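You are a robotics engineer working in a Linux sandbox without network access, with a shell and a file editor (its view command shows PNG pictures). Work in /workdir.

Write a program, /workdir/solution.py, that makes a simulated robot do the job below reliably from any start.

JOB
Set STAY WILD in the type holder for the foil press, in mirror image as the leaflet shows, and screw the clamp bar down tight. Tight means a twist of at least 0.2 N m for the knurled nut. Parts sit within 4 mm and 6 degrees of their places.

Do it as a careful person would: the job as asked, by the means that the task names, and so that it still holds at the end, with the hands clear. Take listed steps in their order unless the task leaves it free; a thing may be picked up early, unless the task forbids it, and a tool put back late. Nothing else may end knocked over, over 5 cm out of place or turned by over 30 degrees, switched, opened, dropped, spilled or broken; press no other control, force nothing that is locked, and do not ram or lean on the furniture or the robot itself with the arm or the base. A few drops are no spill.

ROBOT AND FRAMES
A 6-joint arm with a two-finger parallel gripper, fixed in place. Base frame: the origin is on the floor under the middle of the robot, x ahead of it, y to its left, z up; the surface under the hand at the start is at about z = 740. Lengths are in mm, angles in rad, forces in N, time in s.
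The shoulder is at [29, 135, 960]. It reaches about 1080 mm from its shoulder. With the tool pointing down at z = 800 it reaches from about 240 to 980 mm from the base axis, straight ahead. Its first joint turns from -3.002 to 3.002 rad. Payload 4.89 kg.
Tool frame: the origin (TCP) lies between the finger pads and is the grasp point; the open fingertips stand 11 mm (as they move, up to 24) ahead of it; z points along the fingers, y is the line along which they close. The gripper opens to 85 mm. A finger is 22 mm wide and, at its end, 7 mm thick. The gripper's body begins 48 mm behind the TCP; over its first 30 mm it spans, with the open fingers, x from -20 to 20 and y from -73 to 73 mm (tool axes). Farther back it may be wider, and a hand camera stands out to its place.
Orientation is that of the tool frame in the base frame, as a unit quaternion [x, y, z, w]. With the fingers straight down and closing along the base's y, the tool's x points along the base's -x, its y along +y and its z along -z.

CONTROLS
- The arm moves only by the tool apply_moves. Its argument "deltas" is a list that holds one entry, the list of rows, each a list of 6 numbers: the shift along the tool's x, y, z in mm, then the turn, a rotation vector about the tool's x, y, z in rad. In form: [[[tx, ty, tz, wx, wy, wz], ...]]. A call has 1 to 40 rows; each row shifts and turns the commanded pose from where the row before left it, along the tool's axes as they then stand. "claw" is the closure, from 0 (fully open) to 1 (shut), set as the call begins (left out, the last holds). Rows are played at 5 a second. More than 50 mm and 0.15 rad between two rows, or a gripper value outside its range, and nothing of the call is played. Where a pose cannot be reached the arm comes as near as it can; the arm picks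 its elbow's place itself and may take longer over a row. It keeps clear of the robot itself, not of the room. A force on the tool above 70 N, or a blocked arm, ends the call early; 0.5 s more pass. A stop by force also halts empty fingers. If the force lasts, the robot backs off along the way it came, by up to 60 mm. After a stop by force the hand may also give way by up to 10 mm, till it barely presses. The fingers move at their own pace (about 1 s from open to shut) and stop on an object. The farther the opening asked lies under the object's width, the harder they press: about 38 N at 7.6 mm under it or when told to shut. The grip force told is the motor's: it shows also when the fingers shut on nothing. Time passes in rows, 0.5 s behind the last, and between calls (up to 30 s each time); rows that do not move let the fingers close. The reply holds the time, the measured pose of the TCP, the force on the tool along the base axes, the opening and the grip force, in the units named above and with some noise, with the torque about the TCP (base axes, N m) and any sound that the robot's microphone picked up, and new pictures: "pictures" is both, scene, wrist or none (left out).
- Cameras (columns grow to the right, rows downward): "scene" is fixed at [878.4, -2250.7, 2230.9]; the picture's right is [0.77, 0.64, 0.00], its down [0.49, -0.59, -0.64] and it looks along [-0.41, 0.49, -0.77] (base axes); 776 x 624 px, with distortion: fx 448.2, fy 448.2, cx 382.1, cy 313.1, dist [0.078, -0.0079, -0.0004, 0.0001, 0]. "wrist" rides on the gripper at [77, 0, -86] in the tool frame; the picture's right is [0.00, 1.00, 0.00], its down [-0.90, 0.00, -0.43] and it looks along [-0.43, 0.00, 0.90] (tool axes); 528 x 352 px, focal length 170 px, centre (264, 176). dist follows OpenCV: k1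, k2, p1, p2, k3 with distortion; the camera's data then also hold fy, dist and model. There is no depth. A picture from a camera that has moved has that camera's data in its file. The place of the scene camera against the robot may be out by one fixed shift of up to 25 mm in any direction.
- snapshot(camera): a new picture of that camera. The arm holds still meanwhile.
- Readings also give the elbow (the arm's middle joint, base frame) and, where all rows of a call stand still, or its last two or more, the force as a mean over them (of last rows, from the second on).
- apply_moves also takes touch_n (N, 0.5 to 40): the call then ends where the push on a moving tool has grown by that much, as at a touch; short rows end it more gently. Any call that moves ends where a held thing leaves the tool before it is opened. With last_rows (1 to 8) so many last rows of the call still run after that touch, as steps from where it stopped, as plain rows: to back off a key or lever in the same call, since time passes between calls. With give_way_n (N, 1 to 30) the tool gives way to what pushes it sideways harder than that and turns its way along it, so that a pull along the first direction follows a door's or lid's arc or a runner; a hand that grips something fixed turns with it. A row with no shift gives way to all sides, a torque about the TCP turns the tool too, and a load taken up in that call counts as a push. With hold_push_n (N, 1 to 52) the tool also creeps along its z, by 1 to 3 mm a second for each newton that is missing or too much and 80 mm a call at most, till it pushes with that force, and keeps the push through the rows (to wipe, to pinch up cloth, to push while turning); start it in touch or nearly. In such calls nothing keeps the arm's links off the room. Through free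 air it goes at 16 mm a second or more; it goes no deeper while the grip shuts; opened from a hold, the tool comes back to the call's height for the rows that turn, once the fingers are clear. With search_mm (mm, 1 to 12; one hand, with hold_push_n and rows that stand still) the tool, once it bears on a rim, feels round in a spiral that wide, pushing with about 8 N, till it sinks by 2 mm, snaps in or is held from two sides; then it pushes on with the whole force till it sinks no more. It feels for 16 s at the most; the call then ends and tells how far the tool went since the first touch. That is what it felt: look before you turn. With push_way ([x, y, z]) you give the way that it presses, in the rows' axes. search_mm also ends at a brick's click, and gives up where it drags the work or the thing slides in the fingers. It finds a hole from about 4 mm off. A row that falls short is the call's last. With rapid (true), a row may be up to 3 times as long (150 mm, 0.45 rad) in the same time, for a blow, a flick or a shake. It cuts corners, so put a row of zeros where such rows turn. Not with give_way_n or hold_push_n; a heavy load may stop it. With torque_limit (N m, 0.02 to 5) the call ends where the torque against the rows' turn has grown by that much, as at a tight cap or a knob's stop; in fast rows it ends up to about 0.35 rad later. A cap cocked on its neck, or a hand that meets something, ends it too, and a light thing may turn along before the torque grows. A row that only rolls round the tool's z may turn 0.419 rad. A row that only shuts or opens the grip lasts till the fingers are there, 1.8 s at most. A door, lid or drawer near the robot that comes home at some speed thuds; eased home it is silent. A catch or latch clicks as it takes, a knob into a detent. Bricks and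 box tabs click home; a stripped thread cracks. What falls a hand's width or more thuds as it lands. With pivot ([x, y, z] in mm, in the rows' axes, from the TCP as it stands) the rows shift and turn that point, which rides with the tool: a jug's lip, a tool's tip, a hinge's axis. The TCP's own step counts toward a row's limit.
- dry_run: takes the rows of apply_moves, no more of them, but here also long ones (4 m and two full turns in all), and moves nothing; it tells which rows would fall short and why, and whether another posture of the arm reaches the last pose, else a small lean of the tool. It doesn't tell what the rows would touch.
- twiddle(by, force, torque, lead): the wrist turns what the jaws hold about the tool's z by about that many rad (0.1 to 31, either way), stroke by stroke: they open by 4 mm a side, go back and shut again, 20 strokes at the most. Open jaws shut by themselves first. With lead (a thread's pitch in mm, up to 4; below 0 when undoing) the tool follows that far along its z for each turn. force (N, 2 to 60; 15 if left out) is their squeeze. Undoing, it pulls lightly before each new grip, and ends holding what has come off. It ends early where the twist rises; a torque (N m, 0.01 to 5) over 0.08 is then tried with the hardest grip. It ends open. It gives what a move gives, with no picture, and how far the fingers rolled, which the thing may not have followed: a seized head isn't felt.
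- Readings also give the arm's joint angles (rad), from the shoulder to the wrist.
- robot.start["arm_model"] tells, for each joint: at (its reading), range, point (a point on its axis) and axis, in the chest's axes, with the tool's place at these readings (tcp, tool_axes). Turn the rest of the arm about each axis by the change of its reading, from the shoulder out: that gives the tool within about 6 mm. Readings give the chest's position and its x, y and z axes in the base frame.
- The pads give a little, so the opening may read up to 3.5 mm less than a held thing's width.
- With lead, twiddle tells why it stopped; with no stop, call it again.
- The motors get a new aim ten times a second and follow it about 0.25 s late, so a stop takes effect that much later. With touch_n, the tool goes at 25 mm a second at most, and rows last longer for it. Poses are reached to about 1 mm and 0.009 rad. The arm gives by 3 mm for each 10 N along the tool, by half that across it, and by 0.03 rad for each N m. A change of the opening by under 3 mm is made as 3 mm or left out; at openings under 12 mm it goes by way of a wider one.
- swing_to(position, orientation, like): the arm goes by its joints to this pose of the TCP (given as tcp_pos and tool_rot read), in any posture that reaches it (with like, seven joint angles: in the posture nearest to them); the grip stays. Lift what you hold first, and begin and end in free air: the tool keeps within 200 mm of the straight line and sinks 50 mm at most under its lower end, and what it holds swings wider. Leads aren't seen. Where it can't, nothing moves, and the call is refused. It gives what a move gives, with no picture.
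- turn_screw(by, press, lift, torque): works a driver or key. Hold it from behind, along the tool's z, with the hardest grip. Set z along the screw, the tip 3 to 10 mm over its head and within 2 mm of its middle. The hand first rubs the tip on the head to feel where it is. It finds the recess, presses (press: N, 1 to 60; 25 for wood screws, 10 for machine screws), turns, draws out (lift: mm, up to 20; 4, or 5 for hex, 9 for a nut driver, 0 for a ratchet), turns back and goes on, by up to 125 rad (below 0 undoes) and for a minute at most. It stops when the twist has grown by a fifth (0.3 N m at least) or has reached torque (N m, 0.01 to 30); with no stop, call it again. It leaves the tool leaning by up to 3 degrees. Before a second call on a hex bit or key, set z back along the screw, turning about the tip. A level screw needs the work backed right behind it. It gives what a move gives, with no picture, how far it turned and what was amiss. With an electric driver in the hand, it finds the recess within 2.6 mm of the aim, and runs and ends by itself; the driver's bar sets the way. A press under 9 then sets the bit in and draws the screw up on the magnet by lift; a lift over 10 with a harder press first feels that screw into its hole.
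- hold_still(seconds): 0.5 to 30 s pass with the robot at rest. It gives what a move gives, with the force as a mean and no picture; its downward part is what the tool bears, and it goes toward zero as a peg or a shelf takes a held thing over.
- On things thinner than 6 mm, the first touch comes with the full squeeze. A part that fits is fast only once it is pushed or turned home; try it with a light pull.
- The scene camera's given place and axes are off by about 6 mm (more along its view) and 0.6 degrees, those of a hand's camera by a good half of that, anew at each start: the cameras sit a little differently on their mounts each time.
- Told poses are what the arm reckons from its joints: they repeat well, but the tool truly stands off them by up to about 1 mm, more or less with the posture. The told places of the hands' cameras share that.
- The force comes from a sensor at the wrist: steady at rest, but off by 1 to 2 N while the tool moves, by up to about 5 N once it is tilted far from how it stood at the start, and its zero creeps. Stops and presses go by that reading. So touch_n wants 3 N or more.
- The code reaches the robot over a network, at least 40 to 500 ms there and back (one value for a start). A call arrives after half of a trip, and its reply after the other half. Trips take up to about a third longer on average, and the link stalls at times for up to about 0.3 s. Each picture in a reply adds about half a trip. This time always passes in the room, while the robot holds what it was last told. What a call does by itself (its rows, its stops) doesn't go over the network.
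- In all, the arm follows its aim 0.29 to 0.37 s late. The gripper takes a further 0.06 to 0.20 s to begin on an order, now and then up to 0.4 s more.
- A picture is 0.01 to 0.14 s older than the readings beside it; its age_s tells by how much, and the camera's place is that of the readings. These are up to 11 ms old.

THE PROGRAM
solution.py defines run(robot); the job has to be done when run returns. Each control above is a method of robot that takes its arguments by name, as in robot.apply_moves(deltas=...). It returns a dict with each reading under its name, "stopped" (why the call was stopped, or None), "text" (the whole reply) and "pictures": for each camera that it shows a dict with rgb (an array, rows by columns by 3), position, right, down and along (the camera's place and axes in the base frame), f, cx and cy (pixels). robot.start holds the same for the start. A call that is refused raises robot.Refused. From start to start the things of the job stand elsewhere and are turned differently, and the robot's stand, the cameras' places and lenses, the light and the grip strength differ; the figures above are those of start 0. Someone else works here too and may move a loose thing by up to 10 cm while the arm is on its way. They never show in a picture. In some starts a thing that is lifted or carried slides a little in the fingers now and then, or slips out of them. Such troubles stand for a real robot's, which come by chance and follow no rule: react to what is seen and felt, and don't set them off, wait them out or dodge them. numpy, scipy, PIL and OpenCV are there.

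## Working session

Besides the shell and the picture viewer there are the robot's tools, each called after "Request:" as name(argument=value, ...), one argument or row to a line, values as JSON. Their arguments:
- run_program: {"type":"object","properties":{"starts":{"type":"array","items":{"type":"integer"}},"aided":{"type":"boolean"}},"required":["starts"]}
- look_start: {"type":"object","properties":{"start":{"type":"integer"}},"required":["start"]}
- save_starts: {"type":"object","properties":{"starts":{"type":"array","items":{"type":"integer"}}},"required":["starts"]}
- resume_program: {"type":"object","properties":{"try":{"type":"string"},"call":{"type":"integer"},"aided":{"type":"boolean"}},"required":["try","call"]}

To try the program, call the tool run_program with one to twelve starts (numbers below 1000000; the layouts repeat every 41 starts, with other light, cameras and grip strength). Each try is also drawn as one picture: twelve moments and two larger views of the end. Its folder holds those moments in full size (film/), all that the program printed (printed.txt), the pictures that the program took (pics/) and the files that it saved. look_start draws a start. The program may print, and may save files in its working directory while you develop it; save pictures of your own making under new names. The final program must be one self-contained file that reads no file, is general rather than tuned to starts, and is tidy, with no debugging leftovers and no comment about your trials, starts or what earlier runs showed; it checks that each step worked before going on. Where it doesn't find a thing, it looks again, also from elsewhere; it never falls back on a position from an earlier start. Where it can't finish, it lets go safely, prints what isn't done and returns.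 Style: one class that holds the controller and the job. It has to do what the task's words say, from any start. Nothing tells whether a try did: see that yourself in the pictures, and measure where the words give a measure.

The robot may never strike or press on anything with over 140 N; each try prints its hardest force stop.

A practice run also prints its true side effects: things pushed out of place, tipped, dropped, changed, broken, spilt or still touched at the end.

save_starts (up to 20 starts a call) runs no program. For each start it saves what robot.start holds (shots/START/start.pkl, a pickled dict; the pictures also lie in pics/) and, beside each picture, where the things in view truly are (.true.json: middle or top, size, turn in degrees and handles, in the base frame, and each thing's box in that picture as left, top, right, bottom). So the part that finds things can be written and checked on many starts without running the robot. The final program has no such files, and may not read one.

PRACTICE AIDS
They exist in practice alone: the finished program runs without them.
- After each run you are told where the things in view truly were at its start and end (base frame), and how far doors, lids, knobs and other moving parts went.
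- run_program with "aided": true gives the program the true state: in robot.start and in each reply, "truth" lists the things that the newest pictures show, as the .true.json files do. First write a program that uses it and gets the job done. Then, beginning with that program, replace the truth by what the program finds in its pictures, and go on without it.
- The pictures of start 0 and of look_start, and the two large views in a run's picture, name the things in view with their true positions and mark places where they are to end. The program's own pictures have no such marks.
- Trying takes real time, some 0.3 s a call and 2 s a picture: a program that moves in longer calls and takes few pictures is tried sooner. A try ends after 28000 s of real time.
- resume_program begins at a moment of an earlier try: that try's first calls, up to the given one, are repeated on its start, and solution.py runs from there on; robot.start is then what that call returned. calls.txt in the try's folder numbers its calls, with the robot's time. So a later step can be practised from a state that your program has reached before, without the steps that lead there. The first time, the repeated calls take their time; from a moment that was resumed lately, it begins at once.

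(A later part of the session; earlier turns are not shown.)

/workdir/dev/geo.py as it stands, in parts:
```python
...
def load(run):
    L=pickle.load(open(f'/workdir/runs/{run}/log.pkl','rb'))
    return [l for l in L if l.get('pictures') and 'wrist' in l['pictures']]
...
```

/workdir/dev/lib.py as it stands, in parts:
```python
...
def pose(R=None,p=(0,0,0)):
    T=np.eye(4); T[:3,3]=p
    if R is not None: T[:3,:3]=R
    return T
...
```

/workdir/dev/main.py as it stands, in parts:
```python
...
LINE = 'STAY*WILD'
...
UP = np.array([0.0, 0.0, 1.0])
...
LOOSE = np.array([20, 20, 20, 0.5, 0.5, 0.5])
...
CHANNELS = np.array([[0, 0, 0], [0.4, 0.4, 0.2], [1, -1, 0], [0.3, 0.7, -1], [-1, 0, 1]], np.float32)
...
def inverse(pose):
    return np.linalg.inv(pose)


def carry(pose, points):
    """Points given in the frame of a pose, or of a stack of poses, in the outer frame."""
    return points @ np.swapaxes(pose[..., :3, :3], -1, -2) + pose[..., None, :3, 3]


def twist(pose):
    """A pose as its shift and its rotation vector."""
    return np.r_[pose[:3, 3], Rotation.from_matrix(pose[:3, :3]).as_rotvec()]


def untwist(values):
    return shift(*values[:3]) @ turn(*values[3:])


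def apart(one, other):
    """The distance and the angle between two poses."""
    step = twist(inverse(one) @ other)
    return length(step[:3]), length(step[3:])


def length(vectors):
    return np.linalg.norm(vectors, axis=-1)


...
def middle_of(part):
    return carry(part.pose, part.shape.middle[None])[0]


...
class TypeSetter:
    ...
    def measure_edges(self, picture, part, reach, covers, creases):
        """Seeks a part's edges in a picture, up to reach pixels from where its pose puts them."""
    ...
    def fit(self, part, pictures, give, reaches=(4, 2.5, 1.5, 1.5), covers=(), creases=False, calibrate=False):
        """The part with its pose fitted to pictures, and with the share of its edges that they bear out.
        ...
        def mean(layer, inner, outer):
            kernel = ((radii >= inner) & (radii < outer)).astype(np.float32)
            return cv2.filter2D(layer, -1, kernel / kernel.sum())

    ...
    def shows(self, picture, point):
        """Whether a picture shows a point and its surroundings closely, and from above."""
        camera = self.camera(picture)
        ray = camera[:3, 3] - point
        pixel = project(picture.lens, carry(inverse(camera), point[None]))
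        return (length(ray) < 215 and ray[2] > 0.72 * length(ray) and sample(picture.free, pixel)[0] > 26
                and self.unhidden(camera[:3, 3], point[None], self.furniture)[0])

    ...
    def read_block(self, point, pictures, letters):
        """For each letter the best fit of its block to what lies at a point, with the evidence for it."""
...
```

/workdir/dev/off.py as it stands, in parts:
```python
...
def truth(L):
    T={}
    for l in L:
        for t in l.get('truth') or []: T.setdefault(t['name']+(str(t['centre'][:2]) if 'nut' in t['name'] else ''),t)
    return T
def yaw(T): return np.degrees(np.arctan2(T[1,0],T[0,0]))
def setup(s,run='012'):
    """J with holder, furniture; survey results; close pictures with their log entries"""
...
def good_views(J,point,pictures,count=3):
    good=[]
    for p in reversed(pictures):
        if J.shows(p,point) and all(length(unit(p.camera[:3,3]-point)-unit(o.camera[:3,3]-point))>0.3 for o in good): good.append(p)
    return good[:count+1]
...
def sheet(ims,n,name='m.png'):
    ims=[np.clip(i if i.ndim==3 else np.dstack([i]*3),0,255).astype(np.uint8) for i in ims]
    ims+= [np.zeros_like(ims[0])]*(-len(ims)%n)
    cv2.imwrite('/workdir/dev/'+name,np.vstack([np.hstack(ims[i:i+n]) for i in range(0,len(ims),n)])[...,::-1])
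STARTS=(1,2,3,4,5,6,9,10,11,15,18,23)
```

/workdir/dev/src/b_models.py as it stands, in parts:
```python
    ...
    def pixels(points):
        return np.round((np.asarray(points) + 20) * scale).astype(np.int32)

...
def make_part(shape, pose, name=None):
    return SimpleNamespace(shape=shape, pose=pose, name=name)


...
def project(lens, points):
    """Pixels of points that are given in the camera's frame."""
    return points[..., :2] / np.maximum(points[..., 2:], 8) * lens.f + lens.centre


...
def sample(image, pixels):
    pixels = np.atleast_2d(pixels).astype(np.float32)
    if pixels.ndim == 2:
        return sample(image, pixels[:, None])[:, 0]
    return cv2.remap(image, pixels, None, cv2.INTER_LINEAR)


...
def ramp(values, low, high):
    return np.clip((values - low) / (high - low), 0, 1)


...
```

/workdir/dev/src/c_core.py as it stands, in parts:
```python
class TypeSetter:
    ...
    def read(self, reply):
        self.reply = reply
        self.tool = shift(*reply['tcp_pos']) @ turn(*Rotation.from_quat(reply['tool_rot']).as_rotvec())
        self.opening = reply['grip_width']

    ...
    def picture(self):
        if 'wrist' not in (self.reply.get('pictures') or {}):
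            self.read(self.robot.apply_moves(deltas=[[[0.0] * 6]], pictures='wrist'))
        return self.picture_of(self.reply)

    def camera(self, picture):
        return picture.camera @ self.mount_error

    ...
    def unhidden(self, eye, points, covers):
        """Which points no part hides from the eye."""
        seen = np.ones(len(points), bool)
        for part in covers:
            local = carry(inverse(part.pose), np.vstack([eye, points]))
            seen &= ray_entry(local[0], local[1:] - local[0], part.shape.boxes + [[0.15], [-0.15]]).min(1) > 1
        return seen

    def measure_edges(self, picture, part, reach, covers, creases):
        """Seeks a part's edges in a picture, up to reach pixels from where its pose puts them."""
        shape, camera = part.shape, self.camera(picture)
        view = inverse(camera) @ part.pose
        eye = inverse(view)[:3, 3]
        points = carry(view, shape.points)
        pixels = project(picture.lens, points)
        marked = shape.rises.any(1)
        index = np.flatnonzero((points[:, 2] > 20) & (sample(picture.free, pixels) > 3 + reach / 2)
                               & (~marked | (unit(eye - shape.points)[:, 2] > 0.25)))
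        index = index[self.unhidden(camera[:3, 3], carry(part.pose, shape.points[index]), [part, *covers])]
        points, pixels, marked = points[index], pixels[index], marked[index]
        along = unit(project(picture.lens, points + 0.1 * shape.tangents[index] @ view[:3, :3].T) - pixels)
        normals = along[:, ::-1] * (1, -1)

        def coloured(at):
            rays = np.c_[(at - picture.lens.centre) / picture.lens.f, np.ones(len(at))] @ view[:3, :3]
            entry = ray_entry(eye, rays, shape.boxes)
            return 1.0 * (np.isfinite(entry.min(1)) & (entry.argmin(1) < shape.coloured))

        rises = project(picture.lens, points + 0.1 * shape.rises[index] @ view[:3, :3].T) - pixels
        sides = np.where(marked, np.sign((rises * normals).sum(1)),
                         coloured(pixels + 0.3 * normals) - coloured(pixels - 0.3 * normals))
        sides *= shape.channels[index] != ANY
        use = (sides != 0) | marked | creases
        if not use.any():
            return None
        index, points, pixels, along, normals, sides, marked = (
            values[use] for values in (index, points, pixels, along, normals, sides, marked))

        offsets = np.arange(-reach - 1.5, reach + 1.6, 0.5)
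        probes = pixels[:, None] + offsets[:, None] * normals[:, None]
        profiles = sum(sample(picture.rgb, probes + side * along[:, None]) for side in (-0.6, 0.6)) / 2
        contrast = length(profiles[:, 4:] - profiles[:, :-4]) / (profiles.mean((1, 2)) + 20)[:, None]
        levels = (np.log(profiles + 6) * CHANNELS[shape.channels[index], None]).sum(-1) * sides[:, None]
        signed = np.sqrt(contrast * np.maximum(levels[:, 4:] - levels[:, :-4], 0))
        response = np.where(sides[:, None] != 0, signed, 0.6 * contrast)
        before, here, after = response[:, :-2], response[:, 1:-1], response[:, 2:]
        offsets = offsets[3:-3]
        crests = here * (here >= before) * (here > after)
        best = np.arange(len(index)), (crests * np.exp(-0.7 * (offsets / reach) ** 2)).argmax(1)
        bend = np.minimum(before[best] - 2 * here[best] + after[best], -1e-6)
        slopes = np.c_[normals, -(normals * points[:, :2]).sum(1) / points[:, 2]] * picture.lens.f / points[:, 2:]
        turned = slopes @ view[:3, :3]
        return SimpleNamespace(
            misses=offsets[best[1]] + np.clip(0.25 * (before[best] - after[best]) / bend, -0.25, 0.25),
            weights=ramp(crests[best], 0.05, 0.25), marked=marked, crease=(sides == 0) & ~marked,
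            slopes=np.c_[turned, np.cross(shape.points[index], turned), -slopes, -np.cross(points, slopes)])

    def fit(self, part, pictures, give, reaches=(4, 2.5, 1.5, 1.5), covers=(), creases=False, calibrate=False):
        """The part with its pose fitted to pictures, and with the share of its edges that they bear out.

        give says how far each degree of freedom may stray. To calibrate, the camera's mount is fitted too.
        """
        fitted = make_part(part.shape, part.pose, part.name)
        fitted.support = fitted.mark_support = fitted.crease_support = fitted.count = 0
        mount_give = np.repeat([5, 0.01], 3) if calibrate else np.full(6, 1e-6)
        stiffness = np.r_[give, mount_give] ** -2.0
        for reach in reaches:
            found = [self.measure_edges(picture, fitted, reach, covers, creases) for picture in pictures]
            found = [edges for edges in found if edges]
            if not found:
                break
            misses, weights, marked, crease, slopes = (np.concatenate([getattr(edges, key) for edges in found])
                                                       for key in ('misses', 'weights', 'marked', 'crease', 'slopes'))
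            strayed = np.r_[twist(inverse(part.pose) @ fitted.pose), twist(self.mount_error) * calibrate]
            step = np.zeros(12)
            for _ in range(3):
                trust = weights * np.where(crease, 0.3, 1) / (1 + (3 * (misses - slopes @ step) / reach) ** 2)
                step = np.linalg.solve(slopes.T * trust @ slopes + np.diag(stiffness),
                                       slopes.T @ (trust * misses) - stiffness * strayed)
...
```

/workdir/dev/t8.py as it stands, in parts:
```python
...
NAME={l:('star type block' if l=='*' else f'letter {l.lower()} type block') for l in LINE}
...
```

```bash
cd /workdir/dev; time python t8.py 5 6 9 10 11 15 18 23 | awk '{print}' | cut -c1-150
```

```text
5 * 4     [ 1.1 -0.5  0.1] tilt 2.6/0 yaw -0.5 [('*', 16, 0.61), ('A', 3, 0.5), ('Y', 1, 0.48)] 0.5s
5 W 3     [ 0.9 -0.8 -0.1] tilt 0.9/0 yaw 0.7 [('W', 23, 0.63), ('A', -3, 0.4), ('*', -3, 0.39)] 0.2s
5 A 3     [ 0.6 -0.4  0.3] tilt 1.3/0 yaw -1.0 [('A', 17, 0.61), ('Y', 12, 0.63), ('D', 6, 0.56)] 0.5s
5 Y 3     [ 0.6 -0.1  0.2] tilt 22.6/25 yaw -0.1 [('Y', 17, 0.63), ('T', 4, 0.49), ('A', 3, 0.5)] 0.4s
5 T 4     [ 0.3 -1.1  0.2] tilt 1.8/0 yaw -0.3 [('T', 12, 0.58), ('S', -2, 0.42), ('L', -2, 0.42)] 0.5s
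5 D 3     [ 1.1 -0.7 -0.3] tilt 2.1/0 yaw -0.9 [('D', 18, 0.61), ('S', 6, 0.55), ('T', 6, 0.54)] 0.4s
5 L 3 BAD [ 3.3  1.8 -6.4] tilt 153.6/0 yaw -1.1 [('L', 13, 0.66), ('T', 5, 0.52), ('S', 3, 0.5)] 0.2s
5 S 3     [ 1.8 -1.3  0.3] tilt 1.2/0 yaw 0.6 [('S', 9, 0.59), ('*', 3, 0.5), ('T', 2, 0.51)] 0.3s
5 I 3     [ 0.3 -0.8  0.1] tilt 1.2/0 yaw -0.5 [('I', 9, 0.55)] 0.2s
6 D 3     [0.6 1.5 1. ] tilt 22.3/23 yaw -0.2 [('D', 16, 0.6), ('L', 7, 0.53), ('Y', 7, 0.59)] 0.4s
6 S 3     [0.4 1.  0.4] tilt 2.6/0 yaw -1.1 [('S', 18, 0.63), ('L', 7, 0.58), ('T', 0, 0.45)] 0.3s
6 T 3     [ 0.  -0.5  0.2] tilt 0.9/0 yaw -0.3 [('T', 20, 0.65), ('S', 3, 0.5), ('D', 2, 0.48)] 0.4s
6 * 4     [0.1 1.5 0. ] tilt 1.5/0 yaw -1.1 [('*', 10, 0.56), ('A', -1, 0.43), ('D', -4, 0.37)] 0.4s
6 A 3     [ 0.3 -0.8  0.3] tilt 1.1/0 yaw 0.7 [('A', 18, 0.63), ('D', -1, 0.44), ('Y', -1, 0.44)] 0.4s
6 Y 3 BAD [-1.3 -0.6  1.3] tilt 87.5/90 yaw 90.2 [('T', 12, 0.63), ('D', 11, 0.6), ('Y', 10, 0.6)] 0.3s
6 W 3     [-0.4  1.5  0.3] tilt 14.5/15 yaw -0.4 [('W', 17, 0.57), ('*', 2, 0.48), ('A', 0, 0.45)] 0.4s
6 I 3     [-0.  -0.7 -0.9] tilt 0.9/0 yaw -0.2 [('I', 15, 0.61), ('L', -6, 0.32)] 0.2s
6 L 4     [0.3 0.8 0.3] tilt 1.1/0 yaw -1.1 [('L', 20, 0.67), ('I', -15, 0.28)] 0.2s
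9 T 3     [ 0.4 -1.2  0.4] tilt 0.4/0 yaw -0.2 [('T', 30, 0.78), ('L', 6, 0.57), ('Y', 4, 0.5)] 0.3s
9 S 3     [0.8 0.2 1. ] tilt 0.4/0 yaw -0.4 [('S', 32, 0.79), ('L', 5, 0.5), ('D', 2, 0.47)] 0.3s
9 Y 3 BAD [-0.  -0.8  0. ] tilt 87.1/90 yaw 45.9 [('A', 12, 0.64), ('Y', 12, 0.64), ('D', 12, 0.64)] 0.4s
9 I 4     [ 0.5 -0.6  0.6] tilt 0.6/0 yaw -0.6 [('I', 23, 0.72)] 0.2s
9 A 4     [ 1.  -0.2  0.4] tilt 0.6/0 yaw -0.6 [('A', 31, 0.75), ('Y', 2, 0.47), ('T', -3, 0.41)] 0.3s
9 L 3 BAD [2.  0.4 1.1] tilt 77.5/90 yaw -133.6 [('L', 15, 0.67), ('S', 11, 0.63), ('I', 7, 0.59)] 0.3s
9 * 3     [0.1 0.2 0.3] tilt 0.1/0 yaw -0.5 [('*', 29, 0.77), ('A', -1, 0.44), ('D', -1, 0.43)] 0.2s
9 D 4     [-0.2 -0.1  0.5] tilt 1.5/0 yaw 0.1 [('D', 25, 0.71), ('T', 12, 0.59), ('S', 9, 0.55)] 0.4s
9 W 3     [ 0.3 -0.5  0.5] tilt 0.5/0 yaw -1.0 [('W', 36, 0.72), ('*', 1, 0.47), ('A', -3, 0.43)] 0.2s
10 Y 3     [-0.9  1.1  0.1] tilt 0.6/0 yaw 0.2 [('Y', 20, 0.67), ('S', 5, 0.54), ('T', 3, 0.48)] 0.4s
10 * 4 BAD [-0.5  0.8  1.8] tilt 89.0/90 yaw -177.7 [('A', 14, 0.69), ('*', 12, 0.67), ('Y', 11, 0.65)] 0.6s
10 T 3     [ 0.1 -0.6 -0.3] tilt 0.4/0 yaw -0.1 [('T', 26, 0.72), ('S', 7, 0.55), ('I', 2, 0.48)] 0.3s
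10 S 4     [0.1 1.1 0.4] tilt 0.5/0 yaw 0.6 [('S', 14, 0.59), ('L', 0, 0.45), ('I', -2, 0.42)] 0.3s
10 D 4     [0.3 1.1 0.2] tilt 1.3/0 yaw 0.4 [('D', 23, 0.68), ('T', 7, 0.54), ('S', 6, 0.59)] 0.5s
10 A 3     [ 0.9  0.  -0. ] tilt 0.9/0 yaw 0.5 [('A', 19, 0.65), ('Y', 6, 0.58), ('D', 2, 0.5)] 0.3s
10 L 4 BAD [0.2 0.3 0.3] tilt 9.3/0 yaw -0.0 [('L', -1, 0.44), ('I', -5, 0.34)] 0.2s
10 W 3 BAD [-0.6  0.4 -5.2] tilt 171.4/18 yaw 0.6 [('W', 3, 0.5), ('A', -3, 0.39), ('Y', -4, 0.37)] 0.3s
10 I 3     [ 1.6 -0.2 -0.9] tilt 0.1/0 yaw 0.3 [('I', 6, 0.52), ('L', -2, 0.42)] 0.2s
11 S 3     [ 1.4 -0.3 -0.1] tilt 19.9/20 yaw -0.3 [('S', 28, 0.75), ('L', 7, 0.53), ('I', -1, 0.44)] 0.3s
11 * 3     [ 0.9 -0.6 -0.1] tilt 1.6/0 yaw -0.4 [('*', 35, 0.85), ('A', 10, 0.62), ('Y', 9, 0.62)] 0.4s
11 Y 4     [ 0.7 -0.8  0.2] tilt 0.2/0 yaw 0.2 [('Y', 31, 0.77), ('T', 9, 0.54), ('D', 7, 0.58)] 0.5s
11 W 3     [-0.1 -1.6 -0. ] tilt 20.1/21 yaw 0.6 [('W', 42, 0.79), ('*', -9, 0.34)] 0.1s
11 D 3     [ 0.2 -0.7  0.3] tilt 2.6/0 yaw -1.3 [('D', 33, 0.73), ('T', 14, 0.59), ('S', 11, 0.56)] 0.3s
11 L 3     [ 1.3 -1.6 -0. ] tilt 0.5/0 yaw -0.6 [('L', 29, 0.77), ('I', 2, 0.47)] 0.2s
11 A 3     [-0.1 -1.2  0.2] tilt 1.2/0 yaw -0.1 [('A', 30, 0.75), ('Y', 7, 0.58), ('D', 6, 0.56)] 0.4s
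11 I 3     [-0.2 -1.   1.1] tilt 1.4/0 yaw -0.1 [('I', 29, 0.77), ('L', -10, 0.26)] 0.2s
11 T 3     [ 0.2 -1.1  0.4] tilt 0.8/0 yaw -0.6 [('T', 33, 0.82), ('S', 11, 0.66), ('L', 8, 0.61)] 0.4s
15 W 3     [-1.1  1.4  0.8] tilt 16.2/17 yaw -0.6 [('W', 25, 0.63), ('A', 0, 0.45), ('*', -4, 0.39)] 0.2s
15 L 3     [0.3 1.4 0.8] tilt 13.9/14 yaw 0.1 [('L', 20, 0.68), ('I', -2, 0.41), ('S', -17, 0.27)] 0.2s
15 Y 3     [ 0.4  2.1 -0.8] tilt 0.5/0 yaw -0.6 [('Y', 18, 0.63), ('D', 6, 0.56), ('T', 5, 0.54)] 0.4s
15 S 3     [ 0.2  1.2 -0.1] tilt 0.6/0 yaw -0.6 [('S', 18, 0.65), ('L', 1, 0.47), ('T', -1, 0.43)] 0.3s
15 T 3     [ 1.6  1.4 -0.3] tilt 1.8/0 yaw 0.1 [('T', 24, 0.7), ('S', 13, 0.68), ('L', 6, 0.56)] 0.4s
15 * 3     [-0.2  2.  -0.4] tilt 1.4/0 yaw 0.7 [('*', 20, 0.69), ('D', 2, 0.48), ('T', 1, 0.48)] 0.2s
15 A 3     [ 0.8  0.8 -0.6] tilt 1.1/0 yaw -0.0 [('A', 26, 0.71), ('Y', 7, 0.56), ('D', 4, 0.52)] 0.4s
15 I 4     [ 1.   1.7 -0.5] tilt 0.8/0 yaw 0.1 [('I', 15, 0.63)] 0.2s
15 D 3 BAD [ 1.1  1.4 -0.2] tilt 5.2/0 yaw 1.7 [('D', 22, 0.63), ('A', 11, 0.59), ('L', 9, 0.55)] 0.5s
18 Y 3     [-0.6 -0.6 -0.1] tilt 0.8/0 yaw -0.1 [('Y', 21, 0.69), ('*', 8, 0.58), ('D', 8, 0.59)] 0.4s
18 S 3 BAD [-0.3  0.3  0.9] tilt 86.7/90 yaw -151.2 [('S', 10, 0.68), ('L', 10, 0.67), ('I', 8, 0.64)] 0.3s
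18 W 4     [-1.1 -1.   0.5] tilt 0.6/0 yaw -0.3 [('W', 32, 0.7), ('*', -3, 0.42), ('A', -16, 0.29)] 0.3s
18 A 3     [-0.6 -0.2  0.3] tilt 0.9/0 yaw 0.2 [('A', 43, 0.83), ('T', 13, 0.64), ('Y', 12, 0.56)] 0.4s
18 D 3     [-1.  -0.1  0.2] tilt 1.4/0 yaw -0.0 [('D', 31, 0.74), ('T', 6, 0.52), ('I', 4, 0.52)] 0.4s
18 * 3     [-0.1 -0.1  0.8] tilt 89.5/90 yaw -40.4 [('*', 14, 0.65), ('A', 12, 0.59), ('Y', 11, 0.59)] 0.4s
18 I 3     [ 0.4 -0.5  0.5] tilt 1.2/0 yaw 0.8 [('I', 24, 0.69), ('L', -1, 0.43)] 0.2s
18 T 3     [-0.5 -1.1  0.3] tilt 1.0/0 yaw 0.1 [('T', 32, 0.8), ('Y', 6, 0.51), ('D', 5, 0.5)] 0.3s
18 L 3     [-0.  -0.6  0.6] tilt 0.8/0 yaw 0.4 [('L', 33, 0.79), ('I', 4, 0.49), ('T', -6, 0.39)] 0.2s
23 W 3     [0.6 1.  0.5] tilt 0.9/0 yaw -0.2 [('W', 35, 0.68), ('*', 2, 0.48), ('A', 1, 0.46)] 0.2s
23 T 3     [ 0.9 -1.   0. ] tilt 0.5/0 yaw -0.6 [('T', 30, 0.77), ('L', 7, 0.58), ('S', 6, 0.58)] 0.4s
23 L 3     [1.1 0.5 0.3] tilt 17.4/18 yaw -0.2 [('L', 11, 0.57), ('I', 1, 0.46), ('S', -3, 0.41)] 0.2s
23 D 3     [0.3 0.5 0.3] tilt 0.3/0 yaw -0.5 [('D', 25, 0.68), ('T', 11, 0.56), ('L', 7, 0.58)] 0.4s
23 * 3     [0.6 0.8 0.3] tilt 18.3/19 yaw -0.1 [('*', 14, 0.62), ('S', 3, 0.51), ('T', 1, 0.46)] 0.3s
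23 Y 3 BAD [-0.2  0.7  1. ] tilt 89.4/90 yaw -92.7 [('D', 14, 0.7), ('Y', 13, 0.68), ('T', 13, 0.67)] 0.3s
23 I 3     [ 0.7 -0.6  1.2] tilt 1.5/0 yaw -0.3 [('I', 10, 0.55), ('L', -8, 0.32)] 0.2s
23 A 3     [ 1.5 -0.4  0.1] tilt 2.4/0 yaw -1.1 [('A', 19, 0.62), ('I', 7, 0.56), ('T', 5, 0.53)] 0.4s
23 S 3     [-0.1  0.1  0.3] tilt 1.3/0 yaw 1.7 [('S', 16, 0.63), ('L', 6, 0.53), ('I', 5, 0.57)] 0.2s
real	0m24.004s
user	0m23.147s
sys	0m0.345s
```

View /workdir/dev/m.png

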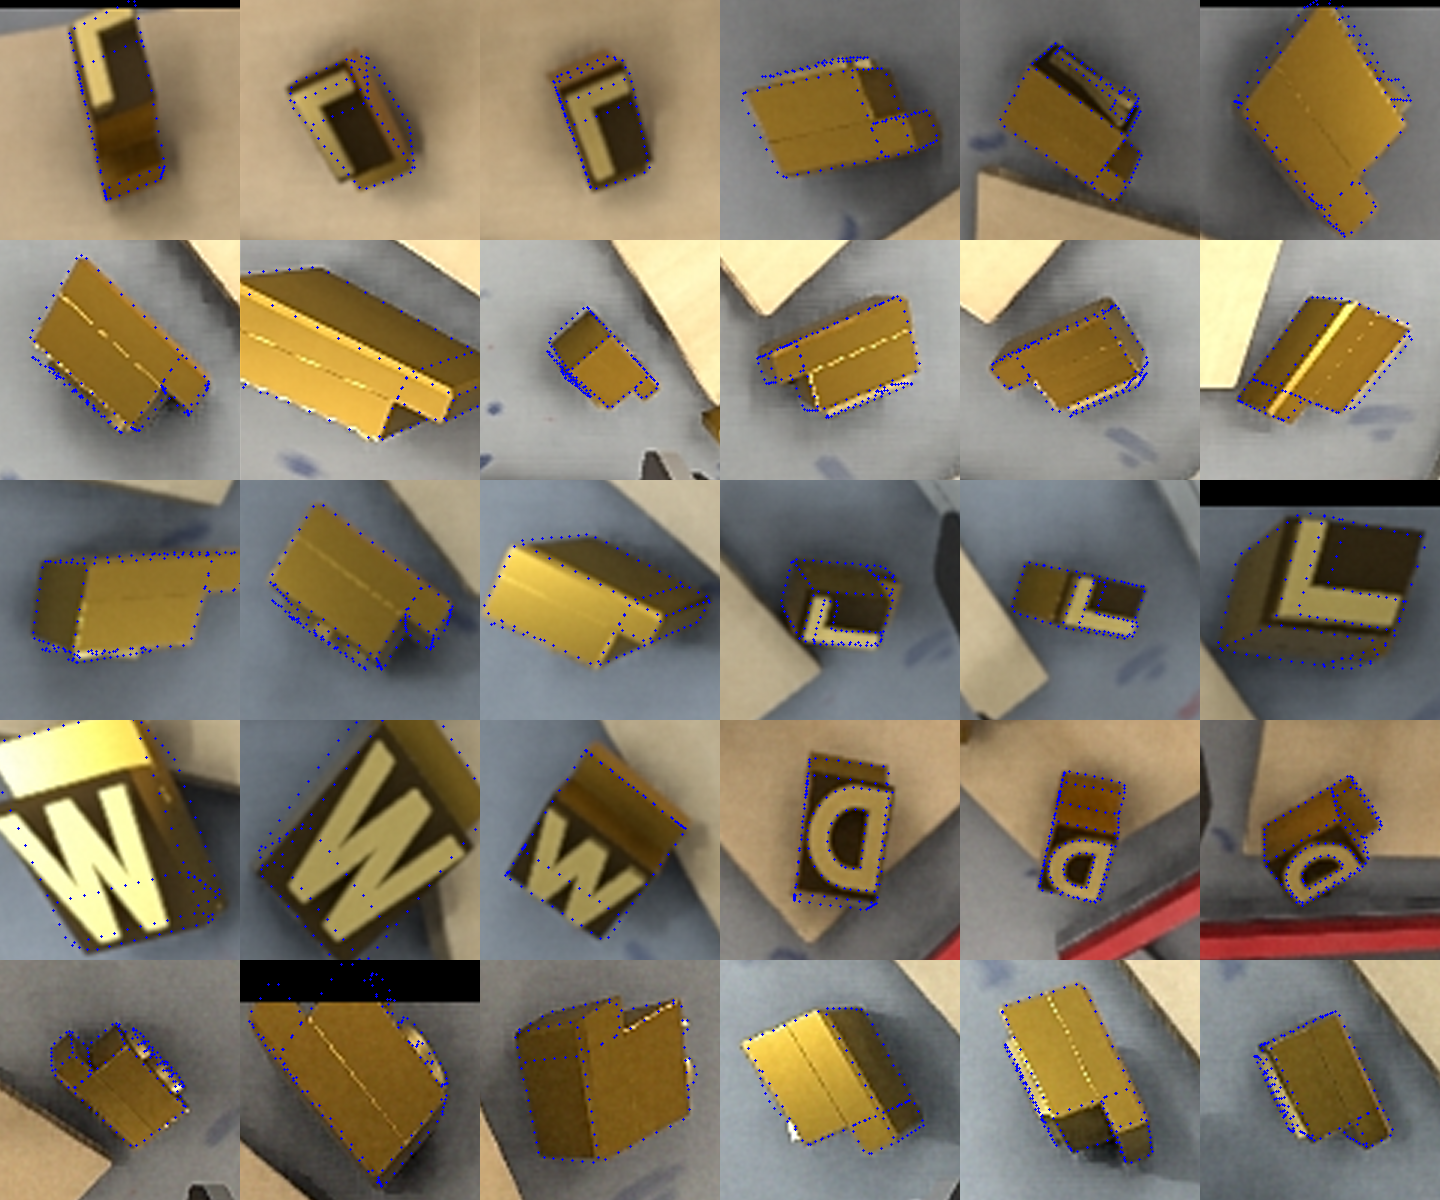

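```bash
cd /workdir/dev; python - <<'EOF'
import json,glob
print({(tuple(sorted(d.keys()))) for d in (json.load(open(f)) for f in glob.glob('../shots/*/pics/000_wrist.json'))})
print([(round(d['f'],1),d['cx'],d['cy']) for d in (json.load(open(f)) for f in sorted(glob.glob('../shots/*/pics/000_wrist.json')))])
EOF
cat > t9.py <<'EOF'
from off import *
from t8 import NAME
for s in [int(a) for a in sys.argv[1:]] or STARTS:
    J,L,d,close,_=setup(s); T=truth(L); J.note=lambda *a:None
    B=[]
    for b in d['b']:
        b=b+12*UP; g=good_views(J,b,close)
        tl=min(LINE,key=lambda l:length(np.array(T[NAME[l]]['centre'][:2])-b[:2]))
        f=J.read_block(b,g,tl).get(tl)
        if f and f.support>0.45 and f.pose[2,2]>0.8: B.append((f,[p for p in close if J.shows(p,middle_of(f))],T[NAME[tl]]))
    def report(tag):
        E=np.array([carry(f.pose,np.array([[0,0,11.5]]))[0]-t['centre'] for f,g,t in B])
        per=[]
        for f,g,t in B:
            for p in g:
                q=J.fit(f,[p],np.array([3,3,.01,1e-3,1e-3,1e-3]),(3,2,1.5)); per.append((apart(q.pose,f.pose)[0],q.support))
        per=np.array(per)
        print(s,tag,twist(J.mount_error)*[1,1,1,100,100,100],'sup %.2f'%np.mean([f.support for f,g,t in B]),'err',E.mean(0),E.std(0),'perview rms %.2f sup %.2f'%(np.sqrt((per[:,0]**2).mean()),per[:,1].mean()))
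    report('before')
    for it,reach in enumerate((3,2.5,2,2,1.5,1.5)):
        H=np.diag(np.repeat([5,0.01],3)**-2.); g0=-H@twist(J.mount_error)
        for f,g,t in B:
            e=[x for x in (J.measure_edges(p,f,reach,(),False) for p in g) if x]
            m,w,S=(np.concatenate([getattr(x,k) for x in e]) for k in ('misses','weights','slopes'))
            w=w/(1+(3*m/reach)**2); A=S.T*w@S; bb=S.T@(w*m); K=np.linalg.solve(A[:6,:6]+np.diag(LOOSE**-2.),np.c_[A[:6,6:],bb[:6]])
            H=H+A[6:,6:]-A[6:,:6]@K[:,:6]; g0=g0+bb[6:]-A[6:,:6]@K[:,6]
        J.mount_error=J.mount_error@untwist(np.linalg.solve(H,g0))
        B=[(J.fit(f,g,LOOSE,(reach,reach)),g,t) for f,g,t in B]
    report('after ')
EOF
time python t9.py
```

```text
{('age_s', 'along', 'cx', 'cy', 'down', 'f', 'position', 'right')}
[(169.7, 264.0, 176.0), (169.7, 264.0, 176.0), (169.7, 264.0, 176.0), (169.7, 264.0, 176.0), (169.7, 264.0, 176.0), (169.7, 264.0, 176.0), (169.7, 264.0, 176.0), (169.7, 264.0, 176.0), (169.7, 264.0, 176.0), (169.7, 264.0, 176.0), (169.7, 264.0, 176.0), (169.7, 264.0, 176.0), (169.7, 264.0, 176.0), (169.7, 264.0, 176.0), (169.7, 264.0, 176.0), (169.7, 264.0, 176.0), (169.7, 264.0, 176.0), (169.7, 264.0, 176.0), (169.7, 264.0, 176.0), (169.7, 264.0, 176.0), (169.7, 264.0, 176.0), (169.7, 264.0, 176.0), (169.7, 264.0, 176.0), (169.7, 264.0, 176.0), (169.7, 264.0, 176.0), (169.7, 264.0, 176.0), (169.7, 264.0, 176.0), (169.7, 264.0, 176.0), (169.7, 264.0, 176.0), (169.7, 264.0, 176.0)]
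1 before [ 0.01 -0.73 -3.78 -0.04  0.12 -0.43] sup 0.66 err [-0.3  -0.78  0.59] [0.37 0.37 0.4 ] perview rms 0.34 sup 0.66
1 after  [ 0.24 -0.52 -2.55  0.38  0.02 -0.48] sup 0.67 err [-0.21 -0.69 -0.43] [0.36 0.3  0.3 ] perview rms 0.24 sup 0.67
2 before [-5.09 -0.35  0.27  0.42  0.28 -0.24] sup 0.57 err [-1.29  1.09  0.63] [0.42 0.4  0.27] perview rms 0.67 sup 0.64
2 after  [-4.8  -1.89  1.51  0.02  0.18  0.39] sup 0.65 err [-0.71  1.35 -1.03] [0.44 0.44 0.08] perview rms 0.30 sup 0.65
3 before [ 0.16  2.04 -0.15  0.11 -0.25  0.44] sup 0.73 err [-0.22  0.35  0.22] [0.38 0.38 0.19] perview rms 0.40 sup 0.74
3 after  [ 0.15  2.28  0.64  0.25 -0.17  0.25] sup 0.75 err [-0.42  0.27 -0.39] [0.35 0.34 0.12] perview rms 0.17 sup 0.74
4 before [-1.34  2.61  2.06 -0.04 -0.89 -0.22] sup 0.74 err [ 0.9  -0.99  0.08] [0.49 0.42 0.22] perview rms 0.31 sup 0.75
4 after  [-1.43  2.74  3.28  0.35 -0.82 -0.5 ] sup 0.76 err [ 0.85 -0.87 -1.  ] [0.39 0.34 0.22] perview rms 0.16 sup 0.75
5 before [-0.07  3.96  1.41  0.5  -0.23  0.15] sup 0.60 err [ 0.84 -0.72  0.09] [0.48 0.37 0.21] perview rms 0.46 sup 0.61
5 after  [-0.59  5.47  1.05  1.04 -0.01 -0.03] sup 0.63 err [ 0.47 -0.67  0.66] [0.33 0.33 0.5 ] perview rms 0.27 sup 0.62
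6 before [-2.09  1.27 -5.61 -0.74  0.19  0.53] sup 0.61 err [0.17 0.53 0.18] [0.29 0.95 0.48] perview rms 0.60 sup 0.72
6 after  [-1.97  2.49 -4.37 -0.21  0.06 -0.21] sup 0.73 err [ 0.2   0.29 -0.36] [0.28 0.2  0.38] perview rms 0.14 sup 0.72
9 before [ 4.13  2.16 -8.89  0.22 -0.32  0.45] sup 0.75 err [ 0.41 -0.32  0.53] [0.39 0.47 0.21] perview rms 0.51 sup 0.79
9 after  [ 4.02  1.8  -8.6   0.06 -0.21 -0.04] sup 0.80 err [ 0.29 -0.41  0.12] [0.24 0.34 0.19] perview rms 0.22 sup 0.79
10 before [-1.11 -1.5  -0.66 -0.01  0.06 -0.11] sup 0.64 err [ 0.38  0.41 -0.09] [0.76 0.7  0.43] perview rms 0.36 sup 0.66
10 after  [-0.75 -1.77  0.39  0.12 -0.07  0.18] sup 0.67 err [ 0.56  0.57 -1.11] [0.64 0.62 0.31] perview rms 0.30 sup 0.67
11 before [-2.1  -1.61 -0.69  0.34 -0.7   0.04] sup 0.78 err [ 0.47 -0.97  0.22] [0.57 0.42 0.37] perview rms 0.41 sup 0.78
11 after  [-3.44 -1.35  0.07  0.59  0.05  0.16] sup 0.79 err [ 0.65 -1.02 -0.3 ] [0.53 0.34 0.18] perview rms 0.16 sup 0.78
15 before [ 1.34 -0.93 -1.31 -0.49 -0.49  0.43] sup 0.66 err [ 0.46  1.51 -0.14] [0.74 0.37 0.52] perview rms 0.44 sup 0.70
15 after  [ 0.38 -0.36 -0.1  -0.04  0.11  0.33] sup 0.71 err [ 0.51  1.39 -1.12] [0.6  0.34 0.47] perview rms 0.23 sup 0.70
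18 before [ 3.71 -2.21 -0.79  0.03  0.71 -0.04] sup 0.75 err [-0.48 -0.59  0.31] [0.48 0.35 0.21] perview rms 0.45 sup 0.82
18 after  [ 3.83 -1.62 -0.1   0.37  0.59  0.44] sup 0.84 err [-0.62 -0.71 -0.01] [0.36 0.41 0.23] perview rms 0.13 sup 0.83
23 before [-1.57 -1.12 -0.21 -0.09 -0.07  0.36] sup 0.64 err [0.7  0.13 0.38] [0.46 0.68 0.34] perview rms 0.56 sup 0.71
23 after  [-2.27 -0.44 -0.4   0.15  0.32 -0.4 ] sup 0.75 err [0.26 0.17 0.61] [0.52 0.34 0.25] perview rms 0.15 sup 0.74
real	0m19.071s
user	0m18.831s
sys	0m0.346s
```

```bash
cd /workdir/dev; python - <<'EOF'
import re
s=open('src/c_core.py').read()
a=s.index("        offsets = np.arange(-reach - 1.5")
s=s[:a]+'''        offsets = np.arange(-reach - 1.5, reach + 1.6, 0.5)
        probes = pixels[:, None] + zoom * offsets[:, None] * normals[:, None]
        profiles = sum(sample(picture.rgb, probes + side * along[:, None]) for side in (-0.6, 0.6)) / 2
        contrast = length(profiles[:, 4:] - profiles[:, :-4]) / (profiles.mean((1, 2)) + 20)[:, None]
        levels = (np.log(profiles + 6) * CHANNELS[shape.channels[index], None]).sum(-1) * sides[:, None]
        signed = np.sqrt(contrast * np.maximum(levels[:, 4:] - levels[:, :-4], 0))
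        response = np.where(sides[:, None] != 0, signed, 0.6 * contrast)
        before, here, after = response[:, :-2], response[:, 1:-1], response[:, 2:]
        offsets = offsets[3:-3]
        crests = here * (here >= before) * (here > after)
        best = np.arange(len(index)), (crests * np.exp(-0.7 * (offsets / reach) ** 2)).argmax(1)
        bend = np.minimum(before[best] - 2 * here[best] + after[best], -1e-6)
        misses = offsets[best[1]] + np.clip(0.25 * (before[best] - after[best]) / bend, -0.25, 0.25)
        slopes = np.c_[normals, -(normals * points[:, :2]).sum(1) / points[:, 2]] * picture.lens.f / points[:, 2:] / zoom
        turned = slopes @ view[:3, :3]
        return np.c_[misses, ramp(crests[best], 0.05, 0.25), marked, (sides == 0) & ~marked,
                     turned, np.cross(shape.points[index], turned), -slopes, -np.cross(points, slopes)]

    def fit_together(self, sightings, reaches, covers=(), creases=False, calibrate=False):
        """Parts with their poses fitted to pictures, and with the share of their edges that these bear out.

        A sighting is (part, pictures, give); give says how far each degree of freedom may stray.
        To calibrate, the camera's mount is fitted too.
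        """
        fits = [make_part(part.shape, part.pose, part.name) for part, _, _ in sightings]
        gives = [give for _, _, give in sightings] + [np.repeat([5, 0.01] if calibrate else [1e-6, 1e-6], 3)]
        stiffness = np.concatenate(gives) ** -2.0
        for reach in reaches:
            found = [np.vstack([self.measure_edges(picture, fit, reach, covers, creases) for picture in pictures])
                     for fit, (_, pictures, _) in zip(fits, sightings)]
            owners = np.repeat(np.arange(len(fits)), [len(edges) for edges in found])
            misses, weights, marked, crease, *slopes = np.vstack(found).T
            slopes = np.vstack([np.multiply(slopes[:6], owners == k) for k in range(len(fits))] + slopes[6:]).T
            strayed = np.concatenate([twist(inverse(part.pose) @ fit.pose) for fit, (part, _, _) in zip(fits, sightings)]
                                     + [twist(self.mount_error) * calibrate])
            step = np.zeros(len(stiffness))
            for _ in range(3):
                trust = weights * (1 - 0.7 * crease) / (1 + (3 * (misses - slopes @ step) / reach) ** 2)
                step = np.linalg.solve(slopes.T * trust @ slopes + np.diag(stiffness),
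                                       slopes.T @ (trust * misses) - stiffness * strayed)
            if calibrate:
                self.mount_error = self.mount_error @ untwist(step[-6:])
            agree = weights * np.exp(-((misses - slopes @ step) / 0.9) ** 2)
            for k, fit in enumerate(fits):
                fit.pose = fit.pose @ untwist(step[6 * k:6 * k + 6])
                kinds = [(owners == k) & kind for kind in (crease == 0, marked == 1, crease == 1)]
                fit.support, fit.mark_support, fit.crease_support = (agree[kind].sum() / (kind.sum() + 3) for kind in kinds)
                fit.count = kinds[0].sum()
        return fits

    def fit(self, part, pictures, give, reaches=(4, 2.5, 1.5, 1.5), **options):
        return self.fit_together([(part, pictures, give)], reaches, **options)[0]

'''
s=s.replace('''        """Seeks a part's edges in a picture, up to reach pixels from where its pose puts them."""''','''        """Seeks a part's edges in a picture, up to reach pixels from where its pose puts them.

        Each row tells for one point of an edge: the miss, its weight, whether it is on a mark or on
        a crease, and how it changes with the part's pose and with the camera's mount.
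        """''')
s=s.replace('''        marked = shape.rises.any(1)
''','''        marked = shape.rises.any(1)
        zoom = np.clip(0.85 * picture.lens.f / np.maximum(np.median(points[:, 2]), 20), 1, 3)
''')
s=s.replace("(sample(picture.free, pixels) > 3 + reach / 2)","(sample(picture.free, pixels) > 3 + zoom * reach / 2)")
s=s.replace('''        if not use.any():
            return None
''','''        if not use.any():
            return np.zeros((0, 16))
''')
open('src/c_core.py','w').write(s)
s=open('src/b_models.py').read()
s=s.replace('''    if pixels.ndim == 2:
        return''','''    if pixels.ndim == 2:
        return''')
open('src/b_models.py','w').write(s)
EOF
cat > t8.py <<'EOF'
from off import *
NAME={l:('star type block' if l=='*' else f'letter {l.lower()} type block') for l in LINE}
def draw(J,p,part,R=40,Z=3):
    Z=Z*min(1,carry(inverse(J.camera(p)),middle_of(part)[None])[0,2]/150); c=project(p.lens,carry(inverse(J.camera(p)),middle_of(part)[None]))[0]
    M=np.array([[Z,0,120-Z*c[0]],[0,Z,120-Z*c[1]]],float); im=cv2.warpAffine(p.rgb,M,(240,240),flags=cv2.INTER_CUBIC)
    cam=J.camera(p); pts=carry(part.pose,part.shape.points)
    pts=pts[J.unhidden(cam[:3,3],pts,[part])]; im=np.clip(im,0,255).astype(np.uint8).copy()
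    for q in project(p.lens,carry(inverse(cam),pts)): cv2.circle(im,tuple(np.round(M@np.r_[q,1]).astype(int).tolist()),1,(0,0,255),-1)
    return im
def recal(J,d,close):
    S=[]
    for b in d['b']:
        b=b+12*UP; g=good_views(J,b,close); fits=J.read_block(b,g,LINE)
        if fits:
            f=max(fits.values(),key=lambda f:f.evidence)
            if f.mark_support>0.45 and f.pose[2,2]>0.8: S.append((f,[p for p in close if J.shows(p,middle_of(f))],LOOSE))
    J.fit_together(S,(3,2.5,2,1.5,1.5),calibrate=True); return len(S)
if __name__=='__main__':
  ims=[]
  for s in [int(a) for a in sys.argv[1:]] or STARTS:
    J,L,d,close,_=setup(s); T=truth(L); J.note=lambda *a:None
    n=recal(J,d,close); out=[]
    for b in d['b']:
        b=b+12*UP; g=good_views(J,b,close); t0=time.time()
        fits=J.read_block(b,g,LINE); r=sorted(fits.values(),key=lambda f:-f.evidence)
        tl=min(LINE,key=lambda l:length(np.array(T[NAME[l]]['centre'][:2])-b[:2])); t=T[NAME[tl]]
        if not r: print(s,tl,'NONE'); continue
        f=r[0]; c=carry(f.pose,np.array([[0,0,11.5]]))[0]
        e=c-t['centre']; tilt=np.degrees(np.arccos(f.pose[2,2])); ey=(yaw(f.pose)-t['yaw']+180)%360-180
        bad=f.name!=tl or length(e)>3 or abs(tilt-t['tilt'])>3 or (abs(ey)>3 and t['tilt']<45)
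        if bad or t['tilt']>45: print(s,tl,len(g),'BAD' if bad else '   ',e.round(1),'tilt %.1f/%d yaw %.1f'%(tilt,t['tilt'],ey),[(x.name,round(x.evidence),round(float(x.support),2),round(float(x.mark_support),2)) for x in r[:3]],'%.1fs'%(time.time()-t0))
        else: out.append('%s %d/%d m%.2f/%.2f'%(tl,f.evidence,r[1].evidence if r[1:] else 0,f.mark_support,max([x.mark_support for x in r[1:]]+[0])))
        if bad: ims+=[draw(J,p,f) for p in (g*3)[:3]]
    print(s,n,' | '.join(out))
  if ims: sheet(ims[:42],6)
EOF
time python t8.py
```

```text
1 S 3 BAD [ 0.5 -0.1 -0.3] tilt 3.8/0 yaw -1.0 [('S', 18, 0.62, 0.72), ('L', 8, 0.54, 0.39), ('I', -5, 0.39, 0.3)] 0.2s
1 9 * 24/2 m0.77/0.00 | W 33/-1 m0.72/0.38 | Y 29/12 m0.77/0.43 | T 21/6 m0.74/0.13 | A 24/8 m0.73/0.00 | D 30/10 m0.67/0.00 | L 30/2 m0.89/0.34 | I 22/0 m0.66/0.00
2 8 T 16/0 m0.67/0.18 | A 29/14 m0.72/0.00 | Y 29/14 m0.84/0.45 | S 27/6 m0.71/0.33 | W 29/2 m0.74/0.36 | L 20/5 m0.73/0.21 | D 28/12 m0.73/0.54 | * 19/2 m0.76/0.00 | I 21/-1 m0.66/0.00
3 S 3     [-0.5 -0.1  1. ] tilt 89.8/90 yaw 64.2 [('S', 13, 0.69, 0.0), ('T', 12, 0.67, 0.0), ('D', 10, 0.63, 0.0)] 0.3s
3 8 * 27/3 m0.81/0.18 | W 43/-6 m0.82/0.14 | D 31/14 m0.79/0.61 | Y 32/7 m0.87/0.44 | L 14/0 m0.52/0.31 | T 32/8 m0.82/0.50 | A 29/10 m0.82/0.00 | I 24/0 m0.76/0.00
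4 S 3     [ 1.9 -1.6 -0.2] tilt 88.0/90 yaw -169.5 [('S', 15, 0.68, 0.53), ('L', 14, 0.65, 0.31), ('T', 11, 0.61, 0.25)] 0.3s
4 8 * 27/4 m0.81/0.10 | W 36/0 m0.78/0.39 | Y 42/13 m0.86/0.50 | A 32/1 m0.81/0.31 | D 30/17 m0.87/0.73 | T 36/15 m0.87/0.32 | L 23/1 m0.72/0.00 | I 26/0 m0.85/0.00
5 L 3 BAD [ 2.7  1.6 -6. ] tilt 153.6/0 yaw -1.1 [('L', 14, 0.67, 0.0), ('T', 6, 0.54, 0.0), ('S', 4, 0.52, 0.0)] 0.2s
5 8 * 20/8 m0.65/0.08 | W 33/-1 m0.72/0.32 | A 19/13 m0.71/0.00 | Y 20/6 m0.71/0.40 | T 22/2 m0.78/0.00 | D 21/5 m0.68/0.00 | S 19/7 m0.61/0.00 | I 12/-9 m0.69/0.00
6 Y 3 BAD [-0.4  0.2  1. ] tilt 87.3/90 yaw 91.9 [('T', 16, 0.69, 0.44), ('D', 14, 0.64, 0.34), ('Y', 12, 0.63, 0.34)] 0.2s
6 8 D 37/19 m0.86/0.72 | S 30/8 m0.80/0.43 | T 30/9 m0.81/0.00 | * 27/2 m0.78/0.10 | A 30/1 m0.79/0.08 | W 39/4 m0.83/0.13 | I 25/-7 m0.73/0.00 | L 28/0 m0.88/0.36
9 Y 2 BAD [-0.5 -1.3  3.2] tilt 88.4/90 yaw -11.7 [('*', 21, 0.72, 0.0), ('D', 20, 0.73, 0.0), ('Y', 20, 0.74, 0.0)] 0.3s
9 L 3 BAD [2.4 1.2 0.1] tilt 74.5/90 yaw -136.1 [('T', 12, 0.61, 0.0), ('L', 11, 0.63, 0.0), ('S', 10, 0.59, 0.0)] 0.2s
9 7 T 34/7 m0.86/0.52 | S 32/6 m0.77/0.45 | I 30/0 m0.74/0.00 | A 35/5 m0.81/0.28 | * 34/-1 m0.88/0.04 | D 39/17 m0.87/0.71 | W 46/0 m0.83/0.44
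10 * 4     [-0.7  0.3  0. ] tilt 87.8/90 yaw 152.3 [('*', 12, 0.65, 0.0), ('A', 10, 0.63, 0.0), ('Y', 8, 0.6, 0.0)] 0.5s
10 L 4 BAD [ 0.3 -0.1 -0.9] tilt 7.1/0 yaw 0.4 [('L', 6, 0.52, 0.44), ('I', 0, 0.45, 0.0)] 0.2s
10 W 3 BAD [ 4.1  0.4 -1.8] tilt 161.6/18 yaw -0.5 [('Y', 3, 0.5, 0.0), ('A', 2, 0.47, 0.39), ('W', 2, 0.48, 0.0)] 0.3s
10 7 Y 27/6 m0.82/0.43 | T 29/14 m0.81/0.21 | S 18/2 m0.69/0.32 | D 31/10 m0.79/0.63 | A 27/6 m0.74/0.13 | I 20/0 m0.66/0.00
11 9 S 32/8 m0.82/0.43 | * 34/10 m0.85/0.00 | Y 33/13 m0.82/0.43 | W 43/-4 m0.86/0.23 | D 36/16 m0.78/0.62 | L 31/4 m0.86/0.39 | A 33/7 m0.83/0.25 | I 32/0 m0.79/0.00 | T 33/11 m0.81/0.39
15 D 3 BAD [ 1.2  1.5 -1.3] tilt 5.4/0 yaw 1.7 [('D', 27, 0.67, 0.81), ('Y', 12, 0.61, 0.0), ('A', 12, 0.59, 0.0)] 0.4s
15 9 W 42/3 m0.79/0.00 | L 23/-1 m0.83/0.00 | Y 33/10 m0.86/0.41 | S 33/9 m0.77/0.00 | T 25/10 m0.74/0.47 | * 22/2 m0.72/0.22 | A 28/6 m0.75/0.00 | I 19/0 m0.71/0.00
18 S 3 BAD [ 0.1 -0.5  0.6] tilt 86.1/90 yaw -146.5 [('S', 11, 0.7, 0.0), ('T', 10, 0.66, 0.0), ('L', 8, 0.63, 0.0)] 0.3s
18 * 3     [ 0.  -0.6  0.6] tilt 89.1/90 yaw -33.5 [('*', 17, 0.68, 0.43), ('A', 8, 0.56, 0.15), ('Y', 8, 0.57, 0.23)] 0.3s
18 7 Y 35/14 m0.90/0.00 | W 48/-4 m0.89/0.00 | A 47/13 m0.87/0.18 | D 39/14 m0.79/0.60 | I 34/-1 m0.82/0.00 | T 36/8 m0.89/0.53 | L 35/5 m0.87/0.49
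23 Y 4     [-0.9 -0.1  0.7] tilt 88.6/90 yaw -125.5 [('Y', 15, 0.72, 0.0), ('D', 14, 0.71, 0.0), ('A', 14, 0.68, 0.0)] 0.4s
23 8 W 66/7 m0.89/0.42 | T 33/11 m0.79/0.35 | L 24/2 m0.71/0.09 | D 35/18 m0.77/0.41 | * 30/5 m0.79/0.01 | I 12/-5 m0.52/0.00 | A 36/7 m0.82/0.13 | S 30/8 m0.82/0.44
real	1m2.294s
user	1m4.623s
sys	0m0.424s
```

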